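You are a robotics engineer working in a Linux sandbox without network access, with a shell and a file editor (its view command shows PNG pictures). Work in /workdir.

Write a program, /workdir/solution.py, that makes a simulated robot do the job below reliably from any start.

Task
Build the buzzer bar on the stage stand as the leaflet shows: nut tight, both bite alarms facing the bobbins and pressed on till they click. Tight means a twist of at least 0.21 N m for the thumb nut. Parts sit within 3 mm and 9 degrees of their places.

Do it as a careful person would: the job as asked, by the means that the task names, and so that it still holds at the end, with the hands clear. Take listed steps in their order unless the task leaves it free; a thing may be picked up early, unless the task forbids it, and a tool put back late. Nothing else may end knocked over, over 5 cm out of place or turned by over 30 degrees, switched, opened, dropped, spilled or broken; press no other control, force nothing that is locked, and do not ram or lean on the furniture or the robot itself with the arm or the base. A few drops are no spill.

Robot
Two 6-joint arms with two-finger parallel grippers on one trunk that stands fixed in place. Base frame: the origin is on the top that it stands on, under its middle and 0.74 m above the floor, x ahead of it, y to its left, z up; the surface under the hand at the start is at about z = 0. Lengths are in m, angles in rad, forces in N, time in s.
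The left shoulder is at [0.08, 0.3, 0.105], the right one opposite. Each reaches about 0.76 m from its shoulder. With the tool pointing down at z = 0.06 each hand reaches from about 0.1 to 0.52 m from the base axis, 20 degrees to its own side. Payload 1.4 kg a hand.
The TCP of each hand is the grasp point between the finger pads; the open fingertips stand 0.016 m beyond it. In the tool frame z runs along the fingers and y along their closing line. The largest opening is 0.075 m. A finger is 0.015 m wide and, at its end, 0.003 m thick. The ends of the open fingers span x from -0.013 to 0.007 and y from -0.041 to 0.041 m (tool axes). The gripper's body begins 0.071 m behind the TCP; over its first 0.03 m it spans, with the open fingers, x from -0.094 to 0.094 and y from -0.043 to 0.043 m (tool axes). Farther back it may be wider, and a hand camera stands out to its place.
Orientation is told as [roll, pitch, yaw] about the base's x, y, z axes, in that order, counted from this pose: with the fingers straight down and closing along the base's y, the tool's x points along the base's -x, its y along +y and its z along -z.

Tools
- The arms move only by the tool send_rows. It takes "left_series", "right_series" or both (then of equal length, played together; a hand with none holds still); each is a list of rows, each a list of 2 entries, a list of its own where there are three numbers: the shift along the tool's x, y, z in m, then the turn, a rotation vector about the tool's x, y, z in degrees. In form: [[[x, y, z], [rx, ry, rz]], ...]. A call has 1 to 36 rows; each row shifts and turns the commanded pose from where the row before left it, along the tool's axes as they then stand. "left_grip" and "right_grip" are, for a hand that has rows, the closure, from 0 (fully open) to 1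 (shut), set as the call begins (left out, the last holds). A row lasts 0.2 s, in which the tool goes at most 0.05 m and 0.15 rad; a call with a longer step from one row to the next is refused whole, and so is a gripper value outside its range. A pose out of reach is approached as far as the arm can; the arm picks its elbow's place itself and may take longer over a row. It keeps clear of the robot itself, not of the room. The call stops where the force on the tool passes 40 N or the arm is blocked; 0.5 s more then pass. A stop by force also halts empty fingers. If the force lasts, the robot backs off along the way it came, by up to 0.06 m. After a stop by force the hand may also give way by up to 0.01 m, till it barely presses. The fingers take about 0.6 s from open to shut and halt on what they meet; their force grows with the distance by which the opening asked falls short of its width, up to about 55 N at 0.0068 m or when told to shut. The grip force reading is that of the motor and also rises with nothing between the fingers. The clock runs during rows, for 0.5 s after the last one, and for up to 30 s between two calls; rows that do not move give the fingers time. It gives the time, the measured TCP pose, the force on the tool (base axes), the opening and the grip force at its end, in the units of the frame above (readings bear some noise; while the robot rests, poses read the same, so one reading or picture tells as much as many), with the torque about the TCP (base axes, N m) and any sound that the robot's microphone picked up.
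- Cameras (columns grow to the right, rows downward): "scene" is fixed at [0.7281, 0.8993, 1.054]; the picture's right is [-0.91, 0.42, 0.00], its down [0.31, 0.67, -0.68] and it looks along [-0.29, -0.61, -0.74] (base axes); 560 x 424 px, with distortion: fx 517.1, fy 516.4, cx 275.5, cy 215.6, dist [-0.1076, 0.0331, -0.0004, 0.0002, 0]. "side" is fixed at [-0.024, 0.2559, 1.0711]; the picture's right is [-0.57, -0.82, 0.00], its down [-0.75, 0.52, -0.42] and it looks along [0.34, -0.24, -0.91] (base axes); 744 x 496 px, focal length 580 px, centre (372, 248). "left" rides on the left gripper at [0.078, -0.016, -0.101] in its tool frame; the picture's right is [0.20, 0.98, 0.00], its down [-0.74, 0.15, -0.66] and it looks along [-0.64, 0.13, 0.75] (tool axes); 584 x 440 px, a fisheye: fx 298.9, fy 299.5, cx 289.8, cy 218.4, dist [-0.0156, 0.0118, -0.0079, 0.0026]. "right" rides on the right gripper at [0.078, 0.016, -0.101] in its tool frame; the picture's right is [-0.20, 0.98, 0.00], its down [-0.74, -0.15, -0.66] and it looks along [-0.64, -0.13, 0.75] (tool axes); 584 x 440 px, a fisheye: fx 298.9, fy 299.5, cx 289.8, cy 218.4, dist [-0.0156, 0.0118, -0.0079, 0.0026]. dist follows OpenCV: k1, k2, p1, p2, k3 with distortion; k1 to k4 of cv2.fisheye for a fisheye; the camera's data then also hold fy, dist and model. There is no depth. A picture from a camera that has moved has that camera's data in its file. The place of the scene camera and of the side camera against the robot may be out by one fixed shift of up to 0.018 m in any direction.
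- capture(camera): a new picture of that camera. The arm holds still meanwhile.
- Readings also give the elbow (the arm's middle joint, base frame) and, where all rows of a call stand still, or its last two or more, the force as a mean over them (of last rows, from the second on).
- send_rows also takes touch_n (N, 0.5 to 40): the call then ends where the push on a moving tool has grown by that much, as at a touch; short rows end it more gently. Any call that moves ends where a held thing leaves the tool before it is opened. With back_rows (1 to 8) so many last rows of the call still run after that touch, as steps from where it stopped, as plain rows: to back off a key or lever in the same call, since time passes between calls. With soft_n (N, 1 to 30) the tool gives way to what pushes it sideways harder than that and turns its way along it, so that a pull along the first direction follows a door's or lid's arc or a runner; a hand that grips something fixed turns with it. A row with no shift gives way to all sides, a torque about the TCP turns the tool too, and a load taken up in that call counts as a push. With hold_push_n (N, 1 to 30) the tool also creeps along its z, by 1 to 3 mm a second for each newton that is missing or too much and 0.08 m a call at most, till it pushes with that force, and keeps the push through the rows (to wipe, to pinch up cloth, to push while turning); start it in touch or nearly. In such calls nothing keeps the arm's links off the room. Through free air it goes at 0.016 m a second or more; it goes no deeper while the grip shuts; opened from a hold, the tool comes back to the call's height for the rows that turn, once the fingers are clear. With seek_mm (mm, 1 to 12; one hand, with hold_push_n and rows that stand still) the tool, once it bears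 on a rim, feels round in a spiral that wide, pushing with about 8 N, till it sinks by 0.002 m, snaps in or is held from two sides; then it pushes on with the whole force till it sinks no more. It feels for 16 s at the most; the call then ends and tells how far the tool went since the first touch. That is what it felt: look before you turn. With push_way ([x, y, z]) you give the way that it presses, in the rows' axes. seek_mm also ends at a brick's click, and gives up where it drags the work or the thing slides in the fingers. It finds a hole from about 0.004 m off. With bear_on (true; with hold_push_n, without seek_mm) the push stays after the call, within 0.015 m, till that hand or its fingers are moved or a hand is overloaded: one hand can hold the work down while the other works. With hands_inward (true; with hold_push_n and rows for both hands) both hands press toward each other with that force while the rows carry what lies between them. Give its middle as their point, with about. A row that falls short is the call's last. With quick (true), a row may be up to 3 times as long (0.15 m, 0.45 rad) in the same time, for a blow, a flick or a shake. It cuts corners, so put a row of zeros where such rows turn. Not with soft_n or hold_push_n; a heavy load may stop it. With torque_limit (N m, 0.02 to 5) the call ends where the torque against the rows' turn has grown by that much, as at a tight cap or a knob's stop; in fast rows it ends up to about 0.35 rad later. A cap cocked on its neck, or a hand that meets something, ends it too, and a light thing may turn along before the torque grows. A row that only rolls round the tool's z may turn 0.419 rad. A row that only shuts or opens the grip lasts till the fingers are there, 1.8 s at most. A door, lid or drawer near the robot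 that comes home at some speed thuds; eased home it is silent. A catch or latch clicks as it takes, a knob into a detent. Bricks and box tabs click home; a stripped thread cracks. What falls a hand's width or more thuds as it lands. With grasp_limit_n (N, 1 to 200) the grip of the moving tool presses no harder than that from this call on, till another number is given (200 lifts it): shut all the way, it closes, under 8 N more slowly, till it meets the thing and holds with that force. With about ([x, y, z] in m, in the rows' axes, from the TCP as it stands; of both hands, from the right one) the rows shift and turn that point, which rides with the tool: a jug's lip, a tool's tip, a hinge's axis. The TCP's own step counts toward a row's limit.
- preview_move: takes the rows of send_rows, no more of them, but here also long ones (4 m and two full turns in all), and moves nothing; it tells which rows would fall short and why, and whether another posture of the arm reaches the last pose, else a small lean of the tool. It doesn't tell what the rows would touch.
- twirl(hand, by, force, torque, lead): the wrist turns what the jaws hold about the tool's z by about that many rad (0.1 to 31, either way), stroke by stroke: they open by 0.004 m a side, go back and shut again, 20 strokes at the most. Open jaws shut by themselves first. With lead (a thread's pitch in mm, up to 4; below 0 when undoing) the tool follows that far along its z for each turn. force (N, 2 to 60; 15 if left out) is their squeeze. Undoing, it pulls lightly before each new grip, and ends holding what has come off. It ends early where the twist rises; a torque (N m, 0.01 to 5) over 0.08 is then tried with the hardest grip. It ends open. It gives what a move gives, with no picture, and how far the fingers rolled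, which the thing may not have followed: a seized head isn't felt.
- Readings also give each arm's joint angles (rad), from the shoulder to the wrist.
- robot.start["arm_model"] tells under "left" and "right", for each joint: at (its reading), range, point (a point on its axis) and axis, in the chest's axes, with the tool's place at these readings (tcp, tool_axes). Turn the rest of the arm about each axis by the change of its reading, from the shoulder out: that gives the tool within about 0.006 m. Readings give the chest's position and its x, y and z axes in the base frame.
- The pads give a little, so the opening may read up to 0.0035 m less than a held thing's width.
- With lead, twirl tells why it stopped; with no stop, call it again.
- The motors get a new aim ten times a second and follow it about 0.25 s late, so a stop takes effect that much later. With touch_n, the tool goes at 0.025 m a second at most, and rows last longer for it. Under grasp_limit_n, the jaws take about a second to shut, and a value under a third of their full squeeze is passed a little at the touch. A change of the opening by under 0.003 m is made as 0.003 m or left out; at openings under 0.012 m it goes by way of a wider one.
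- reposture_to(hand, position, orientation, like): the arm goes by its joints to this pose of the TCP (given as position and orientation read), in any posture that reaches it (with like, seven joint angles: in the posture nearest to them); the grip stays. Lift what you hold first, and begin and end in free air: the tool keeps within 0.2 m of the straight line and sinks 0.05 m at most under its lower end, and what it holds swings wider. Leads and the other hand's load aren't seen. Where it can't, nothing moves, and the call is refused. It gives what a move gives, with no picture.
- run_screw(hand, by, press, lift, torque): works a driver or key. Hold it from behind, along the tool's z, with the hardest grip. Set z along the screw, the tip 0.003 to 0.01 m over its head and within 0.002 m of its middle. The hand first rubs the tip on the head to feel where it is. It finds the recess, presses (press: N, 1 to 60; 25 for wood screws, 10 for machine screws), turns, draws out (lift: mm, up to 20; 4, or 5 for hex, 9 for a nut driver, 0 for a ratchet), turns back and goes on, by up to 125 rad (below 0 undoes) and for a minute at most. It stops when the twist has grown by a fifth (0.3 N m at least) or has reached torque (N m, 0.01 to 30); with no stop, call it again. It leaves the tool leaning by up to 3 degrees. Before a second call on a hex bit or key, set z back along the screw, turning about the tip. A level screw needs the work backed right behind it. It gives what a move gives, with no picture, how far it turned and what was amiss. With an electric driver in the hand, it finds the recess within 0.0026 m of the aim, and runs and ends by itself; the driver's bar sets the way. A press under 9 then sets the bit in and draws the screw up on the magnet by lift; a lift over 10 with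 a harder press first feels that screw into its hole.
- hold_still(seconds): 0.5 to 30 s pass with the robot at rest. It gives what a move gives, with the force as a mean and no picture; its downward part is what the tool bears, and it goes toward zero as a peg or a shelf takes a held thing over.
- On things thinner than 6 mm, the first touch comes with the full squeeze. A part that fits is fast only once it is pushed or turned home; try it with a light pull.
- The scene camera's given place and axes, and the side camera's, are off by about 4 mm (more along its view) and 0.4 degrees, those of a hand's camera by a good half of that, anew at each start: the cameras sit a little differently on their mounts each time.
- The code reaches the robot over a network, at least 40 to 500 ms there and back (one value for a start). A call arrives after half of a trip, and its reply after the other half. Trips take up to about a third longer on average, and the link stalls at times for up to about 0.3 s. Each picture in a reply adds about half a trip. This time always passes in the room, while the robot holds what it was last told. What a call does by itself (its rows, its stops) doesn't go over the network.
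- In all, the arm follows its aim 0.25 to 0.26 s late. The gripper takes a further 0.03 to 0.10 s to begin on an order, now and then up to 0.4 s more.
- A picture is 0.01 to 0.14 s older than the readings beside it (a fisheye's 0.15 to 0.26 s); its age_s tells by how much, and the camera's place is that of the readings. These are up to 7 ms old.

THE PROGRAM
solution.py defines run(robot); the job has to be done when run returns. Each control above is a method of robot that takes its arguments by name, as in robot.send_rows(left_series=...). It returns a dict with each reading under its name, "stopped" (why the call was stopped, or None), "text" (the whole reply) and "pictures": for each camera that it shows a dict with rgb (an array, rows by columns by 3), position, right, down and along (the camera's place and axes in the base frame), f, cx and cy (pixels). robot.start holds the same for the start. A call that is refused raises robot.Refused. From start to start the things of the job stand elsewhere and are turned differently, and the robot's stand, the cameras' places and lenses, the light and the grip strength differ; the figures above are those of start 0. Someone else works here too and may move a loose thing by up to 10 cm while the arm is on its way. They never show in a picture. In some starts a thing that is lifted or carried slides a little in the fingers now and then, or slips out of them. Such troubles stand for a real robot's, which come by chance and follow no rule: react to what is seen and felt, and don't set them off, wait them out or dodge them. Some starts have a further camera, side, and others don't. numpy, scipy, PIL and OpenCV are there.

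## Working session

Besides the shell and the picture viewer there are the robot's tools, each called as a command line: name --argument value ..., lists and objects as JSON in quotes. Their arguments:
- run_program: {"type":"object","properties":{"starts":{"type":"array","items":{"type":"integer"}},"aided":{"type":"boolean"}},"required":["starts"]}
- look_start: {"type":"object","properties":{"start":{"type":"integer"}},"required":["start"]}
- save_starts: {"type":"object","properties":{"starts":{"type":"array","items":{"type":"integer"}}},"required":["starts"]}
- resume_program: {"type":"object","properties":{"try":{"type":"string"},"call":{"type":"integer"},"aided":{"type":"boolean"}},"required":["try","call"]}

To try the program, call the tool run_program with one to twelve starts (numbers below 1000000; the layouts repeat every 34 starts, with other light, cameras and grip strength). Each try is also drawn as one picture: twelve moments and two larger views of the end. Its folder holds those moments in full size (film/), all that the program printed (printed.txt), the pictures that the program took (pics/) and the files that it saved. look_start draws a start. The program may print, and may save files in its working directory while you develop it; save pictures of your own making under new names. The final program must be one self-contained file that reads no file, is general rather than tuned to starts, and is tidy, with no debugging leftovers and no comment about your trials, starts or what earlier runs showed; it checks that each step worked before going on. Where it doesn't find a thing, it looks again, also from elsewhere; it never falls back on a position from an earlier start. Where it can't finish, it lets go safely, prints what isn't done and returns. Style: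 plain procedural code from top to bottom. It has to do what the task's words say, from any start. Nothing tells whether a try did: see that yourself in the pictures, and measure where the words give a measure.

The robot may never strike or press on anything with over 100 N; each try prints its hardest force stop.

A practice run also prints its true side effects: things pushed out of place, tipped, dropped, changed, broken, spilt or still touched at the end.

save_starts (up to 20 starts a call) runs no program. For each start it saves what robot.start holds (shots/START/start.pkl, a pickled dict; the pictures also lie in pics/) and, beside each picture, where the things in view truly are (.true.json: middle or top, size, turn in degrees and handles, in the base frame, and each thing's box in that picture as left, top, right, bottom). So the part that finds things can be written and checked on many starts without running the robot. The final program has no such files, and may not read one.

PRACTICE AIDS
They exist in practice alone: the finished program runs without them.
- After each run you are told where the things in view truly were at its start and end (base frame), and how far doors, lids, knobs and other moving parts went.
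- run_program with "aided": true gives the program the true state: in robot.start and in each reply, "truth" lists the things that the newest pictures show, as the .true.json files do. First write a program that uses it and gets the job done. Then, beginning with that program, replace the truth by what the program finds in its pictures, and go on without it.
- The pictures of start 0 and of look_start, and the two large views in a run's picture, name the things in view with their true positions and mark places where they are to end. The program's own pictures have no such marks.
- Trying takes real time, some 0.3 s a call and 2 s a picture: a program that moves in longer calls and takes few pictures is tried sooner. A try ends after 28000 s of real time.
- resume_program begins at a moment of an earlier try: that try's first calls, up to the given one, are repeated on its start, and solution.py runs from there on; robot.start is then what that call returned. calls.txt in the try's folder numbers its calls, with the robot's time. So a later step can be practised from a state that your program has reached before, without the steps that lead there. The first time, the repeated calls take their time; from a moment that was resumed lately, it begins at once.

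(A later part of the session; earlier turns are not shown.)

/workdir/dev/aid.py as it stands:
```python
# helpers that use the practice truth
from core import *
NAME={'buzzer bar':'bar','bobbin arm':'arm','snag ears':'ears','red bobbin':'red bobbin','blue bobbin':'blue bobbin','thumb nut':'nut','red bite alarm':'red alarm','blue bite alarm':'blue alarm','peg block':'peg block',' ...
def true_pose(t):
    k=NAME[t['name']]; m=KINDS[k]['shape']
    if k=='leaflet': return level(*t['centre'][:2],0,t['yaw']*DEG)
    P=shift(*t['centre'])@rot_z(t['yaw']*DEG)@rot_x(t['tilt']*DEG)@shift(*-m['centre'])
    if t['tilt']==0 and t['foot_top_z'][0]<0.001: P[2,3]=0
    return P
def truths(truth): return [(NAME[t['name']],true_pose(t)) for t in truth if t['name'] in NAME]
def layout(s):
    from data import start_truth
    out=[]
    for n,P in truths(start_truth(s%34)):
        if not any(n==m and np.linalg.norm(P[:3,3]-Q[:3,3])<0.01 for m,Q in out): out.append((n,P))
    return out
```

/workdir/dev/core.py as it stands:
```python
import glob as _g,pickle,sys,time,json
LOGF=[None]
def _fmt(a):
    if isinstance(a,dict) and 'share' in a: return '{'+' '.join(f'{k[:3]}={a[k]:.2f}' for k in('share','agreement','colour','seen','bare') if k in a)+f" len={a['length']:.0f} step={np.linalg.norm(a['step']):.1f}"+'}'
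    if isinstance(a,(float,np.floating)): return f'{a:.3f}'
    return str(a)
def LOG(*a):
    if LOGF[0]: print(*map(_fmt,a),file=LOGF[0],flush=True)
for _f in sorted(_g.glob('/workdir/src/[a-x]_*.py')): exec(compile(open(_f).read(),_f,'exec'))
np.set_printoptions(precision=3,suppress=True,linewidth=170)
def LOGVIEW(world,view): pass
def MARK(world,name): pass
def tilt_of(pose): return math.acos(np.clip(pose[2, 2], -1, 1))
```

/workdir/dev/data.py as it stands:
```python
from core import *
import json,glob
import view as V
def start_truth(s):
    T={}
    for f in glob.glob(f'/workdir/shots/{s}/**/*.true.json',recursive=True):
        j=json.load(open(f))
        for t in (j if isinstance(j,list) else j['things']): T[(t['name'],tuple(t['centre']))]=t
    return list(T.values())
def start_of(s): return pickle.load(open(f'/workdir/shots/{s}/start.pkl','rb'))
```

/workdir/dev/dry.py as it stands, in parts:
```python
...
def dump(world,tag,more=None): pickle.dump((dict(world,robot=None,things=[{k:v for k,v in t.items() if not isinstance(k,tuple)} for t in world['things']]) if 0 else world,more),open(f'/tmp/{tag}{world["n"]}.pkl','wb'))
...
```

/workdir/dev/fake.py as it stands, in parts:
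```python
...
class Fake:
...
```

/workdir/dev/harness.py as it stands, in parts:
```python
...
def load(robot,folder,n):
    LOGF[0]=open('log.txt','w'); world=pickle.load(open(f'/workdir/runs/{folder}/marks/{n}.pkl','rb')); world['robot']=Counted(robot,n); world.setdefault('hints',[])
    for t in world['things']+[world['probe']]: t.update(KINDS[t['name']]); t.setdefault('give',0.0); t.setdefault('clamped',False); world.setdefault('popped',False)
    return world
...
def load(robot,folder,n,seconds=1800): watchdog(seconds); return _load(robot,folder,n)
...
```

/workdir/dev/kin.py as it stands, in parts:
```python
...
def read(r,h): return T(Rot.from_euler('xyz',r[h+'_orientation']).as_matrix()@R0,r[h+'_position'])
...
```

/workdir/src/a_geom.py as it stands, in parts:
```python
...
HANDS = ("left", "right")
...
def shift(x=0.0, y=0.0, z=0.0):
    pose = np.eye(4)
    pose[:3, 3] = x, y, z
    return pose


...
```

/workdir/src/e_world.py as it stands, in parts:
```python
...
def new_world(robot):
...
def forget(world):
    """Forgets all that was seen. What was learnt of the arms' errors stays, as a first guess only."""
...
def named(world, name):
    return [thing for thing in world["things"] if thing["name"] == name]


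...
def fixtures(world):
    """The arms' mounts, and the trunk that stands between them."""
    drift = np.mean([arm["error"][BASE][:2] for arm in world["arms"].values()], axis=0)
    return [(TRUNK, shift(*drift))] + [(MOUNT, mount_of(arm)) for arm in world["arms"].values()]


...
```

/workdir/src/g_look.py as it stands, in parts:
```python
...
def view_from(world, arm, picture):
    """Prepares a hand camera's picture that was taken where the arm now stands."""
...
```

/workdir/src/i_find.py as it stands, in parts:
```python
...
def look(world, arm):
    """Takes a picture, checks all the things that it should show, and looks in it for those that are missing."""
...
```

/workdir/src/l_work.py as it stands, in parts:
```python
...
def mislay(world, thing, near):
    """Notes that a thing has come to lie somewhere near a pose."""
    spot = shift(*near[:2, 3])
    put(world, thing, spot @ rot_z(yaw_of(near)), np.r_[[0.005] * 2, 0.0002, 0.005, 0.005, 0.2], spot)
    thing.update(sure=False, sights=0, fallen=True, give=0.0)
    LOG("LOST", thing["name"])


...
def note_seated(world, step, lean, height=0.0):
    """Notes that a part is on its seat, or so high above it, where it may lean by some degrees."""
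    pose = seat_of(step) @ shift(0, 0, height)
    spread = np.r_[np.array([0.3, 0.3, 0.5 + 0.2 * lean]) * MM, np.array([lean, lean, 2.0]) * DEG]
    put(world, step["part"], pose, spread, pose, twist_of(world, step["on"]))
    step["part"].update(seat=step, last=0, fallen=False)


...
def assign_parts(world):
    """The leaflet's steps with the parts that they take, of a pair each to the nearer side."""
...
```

```bash
cd /workdir/dev; cat > r174.py <<'E'
from fake import *
import core,json,glob,os
run='/workdir/runs/034_start174/pics/'
def pic(n):
    f=glob.glob(run+f'{n:03d}_*t.png')[0]; d=json.load(open(f[:-4]+'.json')); d={k:np.array(v) if isinstance(v,list) else v for k,v in d.items()}
    d['rgb']=cv2.imread(f)[...,::-1].copy(); return f.split('_')[-1][:-4],d
def see(w,n):
    h,p=pic(n); core.snap=lambda world,arm:view_from(world,arm,p); look(w,w['arms'][h])
if __name__=='__main__':
    LOGF[0]=open('/tmp/r174.txt','w')
    if not os.path.exists('/tmp/w174.pkl'):
        R=Fake(174); w=new_world(R)
        for h in HANDS:
            p=json.load(open(run+f'000_{h}.json')); p={k:np.array(v) if isinstance(v,list) else v for k,v in p.items()}
        for n in (4,5): see(w,n)
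        forget(w)
        for n in (7,8,12,15,18,20,23,25,28): see(w,n)
        print([(t['name'],t['sure']) for t in w['things']])
        steps=assign_parts(w)
        for s in steps[:6]: note_seated(w,s,1.5); s['part']['sights']=5
        mislay(w,named(w,'red alarm')[0],shift(0.15,0.0)); w['steps']=steps; w['robot']=None
        for t in w['things']+[w['probe']]:
            for k in [k for k in t if isinstance(k,tuple)]: t.pop(k)
        pickle.dump(w,open('/tmp/w174.pkl','wb'))
    w=pickle.load(open('/tmp/w174.pkl','rb')); w['leniency']=0.03
    cl,sf,tr=core.clarity,core.stands_free,core.table_round
    def cl2(name,mark,fit,l):
        r=cl(name,mark,fit,l)
        if fit and name=='red alarm' and r>-0.3: print('   cand %.2f mark %.2f'%(r,mark),w['probe']['pose'][:3,3],w['probe']['pose'][2,:3],core._fmt(fit))
        return r
    core.clarity=cl2
    core.stands_free=lambda *a:(r:=sf(*a),r or print('      not free'))[0]
    core.table_round=lambda *a:(r:=tr(*a),r or print('      no table'))[0]
    for n in (433,436,443,447,452,460,462,474,483,487,491):
        print(n); a=named(w,'red alarm')[0]; a.update(sure=False); a['pose']=shift(0.15,0.0); see(w,n); print('  ->',a['sure'],a['pose'][:3,3],a['hint'] is not None); a['hint']=None
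    print([f[1][:2,3] for f in fixtures(w)])
E
time timeout 300 python3 r174.py
```

```text
[('leaflet', True), ('stand', True), ('bar', True), ('ears', True), ('ears', True), ('red alarm', True), ('blue alarm', True), ('peg block', True), ('peg block', True), ('nut', True), ('red bobbin', True), ('blue bobbin', True), ('arm', True), ('arm', True)]
433
  -> False [0.15 0.   0.  ] False
436
   cand -0.01 mark 0.41 [0.066 0.027 0.013] [0.    0.988 0.156] {sha=0.76 agr=0.57 col=0.23 see=0.75 bar=1.00 len=463 step=3.8}
      not free
   cand -0.00 mark 0.41 [0.066 0.027 0.013] [0.    0.988 0.156] {sha=0.77 agr=0.59 col=0.23 see=0.76 bar=1.00 len=477 step=3.6}
      not free
   cand -0.00 mark 0.43 [0.067 0.026 0.025] [ 0.     0.993 -0.122] {sha=0.76 agr=0.57 col=0.23 see=0.75 bar=1.00 len=469 step=3.9}
      not free
   cand -0.15 mark 0.43 [0.067 0.026 0.025] [ 0.     0.993 -0.122] {sha=0.61 agr=0.59 col=0.63 see=0.73 bar=1.00 len=488 step=2.7}
   cand 0.00 mark 0.42 [0.07  0.047 0.025] [ 0.     0.993 -0.122] {sha=0.77 agr=0.57 col=0.23 see=0.75 bar=1.00 len=476 step=5.3}
      not free
   cand -0.30 mark 0.42 [0.07  0.047 0.025] [ 0.     0.993 -0.122] {sha=0.48 agr=0.49 col=0.50 see=0.73 bar=1.00 len=506 step=3.2}
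   cand -0.07 mark 0.48 [0.073 0.019 0.01 ] [0.    0.927 0.375] {sha=0.68 agr=0.57 col=0.30 see=0.73 bar=1.00 len=496 step=5.2}
      not free
   cand -0.01 mark 0.42 [0.057 0.028 0.014] [ 0. -1.  0.] {sha=0.76 agr=0.63 col=0.24 see=0.74 bar=1.00 len=452 step=1.8}
      not free
   cand -0.01 mark 0.42 [0.057 0.028 0.014] [ 0. -1.  0.] {sha=0.76 agr=0.63 col=0.23 see=0.75 bar=1.00 len=462 step=1.7}
      not free
   cand -0.28 mark 0.37 [0.056 0.042 0.021] [1. 0. 0.] {sha=0.52 agr=0.45 col=0.48 see=0.85 bar=1.00 len=495 step=3.6}
  -> False [0.15 0.   0.  ] False
443
  -> False [0.15 0.   0.  ] False
447
   cand -0.00 mark 0.43 [0.07  0.022 0.013] [0.    0.988 0.156] {sha=0.76 agr=0.67 col=0.52 see=0.60 bar=1.00 len=315 step=3.5}
   cand -0.06 mark 0.43 [0.07  0.022 0.013] [0.    0.988 0.156] {sha=0.71 agr=0.68 col=0.52 see=0.65 bar=1.00 len=345 step=3.0}
   cand -0.02 mark 0.52 [0.07  0.041 0.025] [ 0.     0.993 -0.122] {sha=0.72 agr=0.68 col=0.43 see=0.64 bar=1.00 len=348 step=4.4}
   cand -0.12 mark 0.52 [0.07  0.041 0.025] [ 0.     0.993 -0.122] {sha=0.62 agr=0.70 col=0.70 see=0.66 bar=1.00 len=367 step=3.7}
   cand -0.02 mark 0.39 [0.066 0.018 0.025] [ 0.     0.993 -0.122] {sha=0.76 agr=0.67 col=0.34 see=0.61 bar=1.00 len=322 step=3.2}
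      not free
   cand -0.03 mark 0.39 [0.066 0.018 0.025] [ 0.     0.993 -0.122] {sha=0.75 agr=0.69 col=0.49 see=0.59 bar=1.00 len=307 step=2.6}
   cand -0.11 mark 0.45 [0.074 0.04  0.01 ] [0.    0.927 0.375] {sha=0.65 agr=0.67 col=0.54 see=0.63 bar=1.00 len=304 step=4.5}
   cand -0.09 mark 0.45 [0.074 0.04  0.01 ] [0.    0.927 0.375] {sha=0.66 agr=0.69 col=0.65 see=0.67 bar=1.00 len=391 step=4.3}
   cand -0.10 mark 0.33 [0.076 0.005 0.01 ] [0.    0.927 0.375] {sha=0.69 agr=0.69 col=0.59 see=0.66 bar=1.00 len=352 step=4.5}
   cand -0.08 mark 0.33 [0.076 0.005 0.01 ] [0.    0.927 0.375] {sha=0.71 agr=0.68 col=0.52 see=0.63 bar=1.00 len=329 step=4.2}
   cand -0.07 mark 0.33 [0.071 0.02  0.014] [ 0. -1.  0.] {sha=0.73 agr=0.71 col=0.28 see=0.60 bar=1.00 len=312 step=4.4}
      not free
   cand -0.10 mark 0.33 [0.071 0.02  0.014] [ 0. -1.  0.] {sha=0.77 agr=0.71 col=0.42 see=0.58 bar=1.00 len=307 step=4.2}
   cand -0.22 mark 0.37 [0.059 0.03  0.021] [-1.  0.  0.] {sha=0.56 agr=0.55 col=0.58 see=0.63 bar=1.00 len=309 step=2.6}
   cand -0.21 mark 0.36 [0.06  0.051 0.021] [-1.  0.  0.] {sha=0.58 agr=0.58 col=0.47 see=0.63 bar=1.00 len=307 step=4.3}
   cand -0.23 mark 0.46 [0.056 0.019 0.021] [1. 0. 0.] {sha=0.53 agr=0.58 col=0.62 see=0.63 bar=1.00 len=304 step=3.0}
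   cand -0.27 mark 0.43 [ 0.07  -0.001  0.021] [1. 0. 0.] {sha=0.50 agr=0.59 col=0.66 see=0.73 bar=1.00 len=328 step=4.2}
   cand -0.25 mark 0.35 [0.057 0.039 0.021] [1. 0. 0.] {sha=0.54 agr=0.51 col=0.51 see=0.60 bar=1.00 len=285 step=2.8}
   cand -0.24 mark 0.35 [0.057 0.039 0.021] [1. 0. 0.] {sha=0.54 agr=0.56 col=0.58 see=0.65 bar=1.00 len=312 step=3.3}
  -> True [0.055 0.02  0.017] False
452
   cand 0.09 mark 0.58 [0.057 0.019 0.013] [0.    0.988 0.156] {sha=0.81 agr=0.78 col=0.44 see=0.82 bar=1.00 len=478 step=2.6}
      not free
   cand 0.09 mark 0.58 [0.057 0.019 0.013] [0.    0.988 0.156] {sha=0.81 agr=0.78 col=0.46 see=0.82 bar=1.00 len=479 step=2.2}
      not free
   cand 0.06 mark 0.49 [0.046 0.033 0.013] [0.    0.988 0.156] {sha=0.81 agr=0.78 col=0.46 see=0.81 bar=1.00 len=475 step=3.9}
      not free
   cand 0.06 mark 0.49 [0.046 0.033 0.013] [0.    0.988 0.156] {sha=0.81 agr=0.78 col=0.44 see=0.82 bar=1.00 len=480 step=3.6}
      not free
   cand 0.06 mark 0.48 [0.047 0.001 0.013] [0.    0.988 0.156] {sha=0.81 agr=0.78 col=0.47 see=0.81 bar=1.00 len=475 step=4.3}
      not free
   cand 0.06 mark 0.48 [0.047 0.001 0.013] [0.    0.988 0.156] {sha=0.81 agr=0.78 col=0.46 see=0.78 bar=1.00 len=448 step=4.1}
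      not free
   cand 0.14 mark 0.72 [0.05  0.022 0.025] [ 0.     0.993 -0.122] {sha=0.82 agr=0.78 col=0.47 see=0.82 bar=1.00 len=474 step=2.3}
      not free
   cand 0.14 mark 0.72 [0.05  0.022 0.025] [ 0.     0.993 -0.122] {sha=0.82 agr=0.78 col=0.44 see=0.81 bar=1.00 len=469 step=1.9}
      not free
   cand 0.05 mark 0.47 [0.035 0.045 0.025] [ 0.     0.993 -0.122] {sha=0.81 agr=0.78 col=0.44 see=0.81 bar=1.00 len=473 step=6.3}
      not free
   cand -0.15 mark 0.47 [0.035 0.045 0.025] [ 0.     0.993 -0.122] {sha=0.60 agr=0.76 col=0.33 see=0.72 bar=1.00 len=447 step=5.1}
   cand 0.10 mark 0.60 [0.048 0.019 0.01 ] [0.    0.927 0.375] {sha=0.81 agr=0.78 col=0.47 see=0.78 bar=1.00 len=455 step=5.5}
      not free
   cand 0.09 mark 0.60 [0.048 0.019 0.01 ] [0.    0.927 0.375] {sha=0.81 agr=0.78 col=0.44 see=0.81 bar=1.00 len=471 step=4.6}
      not free
   cand 0.01 mark 0.42 [0.059 0.038 0.01 ] [0.    0.927 0.375] {sha=0.78 agr=0.77 col=0.52 see=0.80 bar=1.00 len=460 step=5.8}
      not free
   cand 0.04 mark 0.42 [0.059 0.038 0.01 ] [0.    0.927 0.375] {sha=0.81 agr=0.77 col=0.55 see=0.80 bar=1.00 len=457 step=4.8}
      not free
   cand -0.16 mark 0.37 [0.115 0.018 0.01 ] [0.    0.927 0.375] {sha=0.62 agr=0.53 col=0.26 see=0.63 bar=1.00 len=384 step=4.9}
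   cand -0.16 mark 0.37 [0.115 0.018 0.01 ] [0.    0.927 0.375] {sha=0.62 agr=0.51 col=0.26 see=0.63 bar=1.00 len=389 step=3.9}
   cand 0.14 mark 0.70 [0.055 0.02  0.014] [ 0. -1.  0.] {sha=0.82 agr=0.79 col=0.46 see=0.83 bar=1.00 len=480 step=1.0}
      not free
   cand 0.13 mark 0.70 [0.055 0.02  0.014] [ 0. -1.  0.] {sha=0.81 agr=0.79 col=0.46 see=0.81 bar=1.00 len=472 step=1.0}
      not free
   cand -0.13 mark 0.52 [0.144 0.022 0.014] [ 0. -1.  0.] {sha=0.63 agr=0.44 col=0.24 see=0.65 bar=1.00 len=365 step=4.7}
   cand -0.14 mark 0.47 [0.135 0.039 0.014] [ 0. -1.  0.] {sha=0.63 agr=0.44 col=0.24 see=0.64 bar=1.00 len=362 step=3.2}
   cand -0.12 mark 0.47 [0.135 0.039 0.014] [ 0. -1.  0.] {sha=0.64 agr=0.47 col=0.24 see=0.64 bar=1.00 len=358 step=3.2}
   cand 0.06 mark 0.46 [0.042 0.034 0.014] [ 0. -1.  0.] {sha=0.82 agr=0.80 col=0.47 see=0.81 bar=1.00 len=471 step=3.6}
      not free
   cand 0.06 mark 0.46 [0.042 0.034 0.014] [ 0. -1.  0.] {sha=0.82 agr=0.80 col=0.47 see=0.82 bar=1.00 len=475 step=3.6}
      not free
   cand -0.19 mark 0.53 [0.052 0.02  0.021] [-1.  0.  0.] {sha=0.57 agr=0.44 col=0.41 see=0.78 bar=1.00 len=395 step=1.4}
   cand -0.06 mark 0.53 [0.052 0.02  0.021] [-1.  0.  0.] {sha=0.68 agr=0.63 col=0.59 see=0.78 bar=1.00 len=429 step=3.1}
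      not free
   cand -0.21 mark 0.45 [0.046 0.038 0.021] [-1.  0.  0.] {sha=0.57 agr=0.44 col=0.43 see=0.77 bar=1.00 len=386 step=2.9}
   cand -0.09 mark 0.45 [0.046 0.038 0.021] [-1.  0.  0.] {sha=0.66 agr=0.60 col=0.52 see=0.79 bar=1.00 len=439 step=3.9}
   cand -0.23 mark 0.44 [0.13  0.04  0.021] [-1.  0.  0.] {sha=0.55 agr=0.46 col=0.22 see=0.61 bar=1.00 len=288 step=3.9}
   cand -0.14 mark 0.62 [0.05  0.02  0.021] [1. 0. 0.] {sha=0.57 agr=0.58 col=0.41 see=0.76 bar=1.00 len=371 step=1.0}
      not free
   cand -0.04 mark 0.62 [0.05  0.02  0.021] [1. 0. 0.] {sha=0.67 agr=0.69 col=0.61 see=0.77 bar=1.00 len=411 step=3.1}
      not free
   cand -0.09 mark 0.49 [0.056 0.001 0.021] [1. 0. 0.] {sha=0.66 agr=0.68 col=0.38 see=0.77 bar=1.00 len=397 step=5.5}
  -> False [ 0.15 -0.    0.  ] False
460
  -> False [0.15 0.   0.  ] False
462
  -> False [ 0.15 -0.   -0.  ] False
474
  -> False [0.15 0.   0.  ] False
483
  -> False [ 0.15  0.   -0.  ] False
487
  -> False [ 0.15 -0.   -0.  ] False
491
   cand -0.30 mark 0.43 [0.06  0.01  0.014] [ 0. -1.  0.] {sha=0.53 agr=0.30 col=0.24 see=0.83 bar=1.00 len=453 step=2.8}
   cand -0.25 mark 0.39 [ 0.066 -0.006  0.014] [ 0. -1.  0.] {sha=0.59 agr=0.29 col=0.22 see=0.82 bar=1.00 len=448 step=4.1}
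  -> False [ 0.15 -0.   -0.  ] False
[array([0.005, 0.012]), array([0.056, 0.312]), array([ 0.073, -0.288])]
real	0m57.942s
user	0m48.200s
sys	0m3.999s
```

```bash
cd /workdir; ls; cmp solution.py /tmp/solution_034.py && echo same; wc solution.py; ls src
```

```text
dev
pics
runs
shots
solution.py
src
start0
same
  2617  17277 134108 solution.py
0_head.txt
__pycache__
a_geom.py
b_solids.py
c_models.py
d_edges.py
e_world.py
f_motion.py
g_look.py
h_track.py
i_find.py
j_grips.py
k_steps.py
l_work.py
m_run.py
```

```bash
cd /workdir; python3 -c "import ast;ast.parse(open('solution.py').read());print('parses')"; grep -nE "^(import|from) " solution.py; echo ---; grep -nE "open\(|pickle|json|imwrite|imread|np\.load|np\.save|truth|\blog\(" solution.py | head; echo ---; grep -niE "trial|earlier run|start [0-9]|debug|todo|practice" solution.py | head; echo ---; ls runs | tail -15; sed -n 1,30p solution.py
```

```text
parses
4:from these fits both where the things are and how far the arms' readings are out. Each part is picked up, set down
7:import functools
8:import itertools
9:import math
11:import cv2
12:import numpy as np
13:from scipy.ndimage import distance_transform_edt
14:from scipy.spatial.transform import Rotation
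---
519:    scale = 0.7 * 1.5 ** round(math.log(max(scale, 0.7) / 0.7, 1.5))
697:        hue = [np.log(light), tone[..., 1] / (light + 0.1), tone[..., 2] / (light + 0.1)]
702:        odds = np.array([-sum(2.5 * np.log1p(((a - m) / (2 * s)) ** 2) + math.log(s) for a, m, s in zip(hue, mean.tolist(), spread.tolist()))
743:    face = np.log(sample(blurred(view, 0.7), pixels)[..., 0] + 0.08)
---
---
031_start156
031_start168
031_start177
032_start148
033_start168
034_start170
034_start171
034_start172
034_start173
034_start174
034_start175
034_start176
034_start178
034_start179
034_start180
"""Builds the buzzer bar on the stage stand: bar, thumb nut, bobbin arms, snag ears, bite alarms, bobbins.

The hand cameras find the things by fitting solid models to the edges in their pictures. One Kalman filter learns
from these fits both where the things are and how far the arms' readings are out. Each part is picked up, set down
and gripped anew where it has to be, lined up over its post while the other hand watches, slid on and checked.
"""
import functools
import itertools
import math

import cv2
import numpy as np
from scipy.ndimage import distance_transform_edt
from scipy.spatial.transform import Rotation

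MM = 0.001
DEG = math.pi / 180
HANDS = ("left", "right")
UP = np.array([0.0, 0.0, 1.0])


# ---------------------------------------------------------------- geometry

def shift(x=0.0, y=0.0, z=0.0):
    pose = np.eye(4)
    pose[:3, 3] = x, y, z
    return pose


def turn(axis, angle):
```

```bash
cd /workdir; for d in $(ls -d runs/034* 2>/dev/null); do echo "== $d"; find $d -name printed.txt | sort | while read f; do echo "$f: $(tail -n 2 $f | tr '\n' ' ')"; done; done
```

```text
== runs/034_start170
runs/034_start170/printed.txt: The buzzer bar is built. 
== runs/034_start171
runs/034_start171/printed.txt: The buzzer bar is built. 
== runs/034_start172
runs/034_start172/printed.txt: The buzzer bar is built. 
== runs/034_start173
runs/034_start173/printed.txt: The buzzer bar is built. 
== runs/034_start174
runs/034_start174/printed.txt: Not done: red alarm; blue alarm; red bobbin; blue bobbin 
== runs/034_start175
runs/034_start175/printed.txt: The buzzer bar is built. 
== runs/034_start176
runs/034_start176/printed.txt: The buzzer bar is built. 
== runs/034_start178
runs/034_start178/printed.txt: The buzzer bar is built. 
== runs/034_start179
runs/034_start179/printed.txt: The buzzer bar is built. 
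== runs/034_start180
runs/034_start180/printed.txt: The buzzer bar is built. 
```

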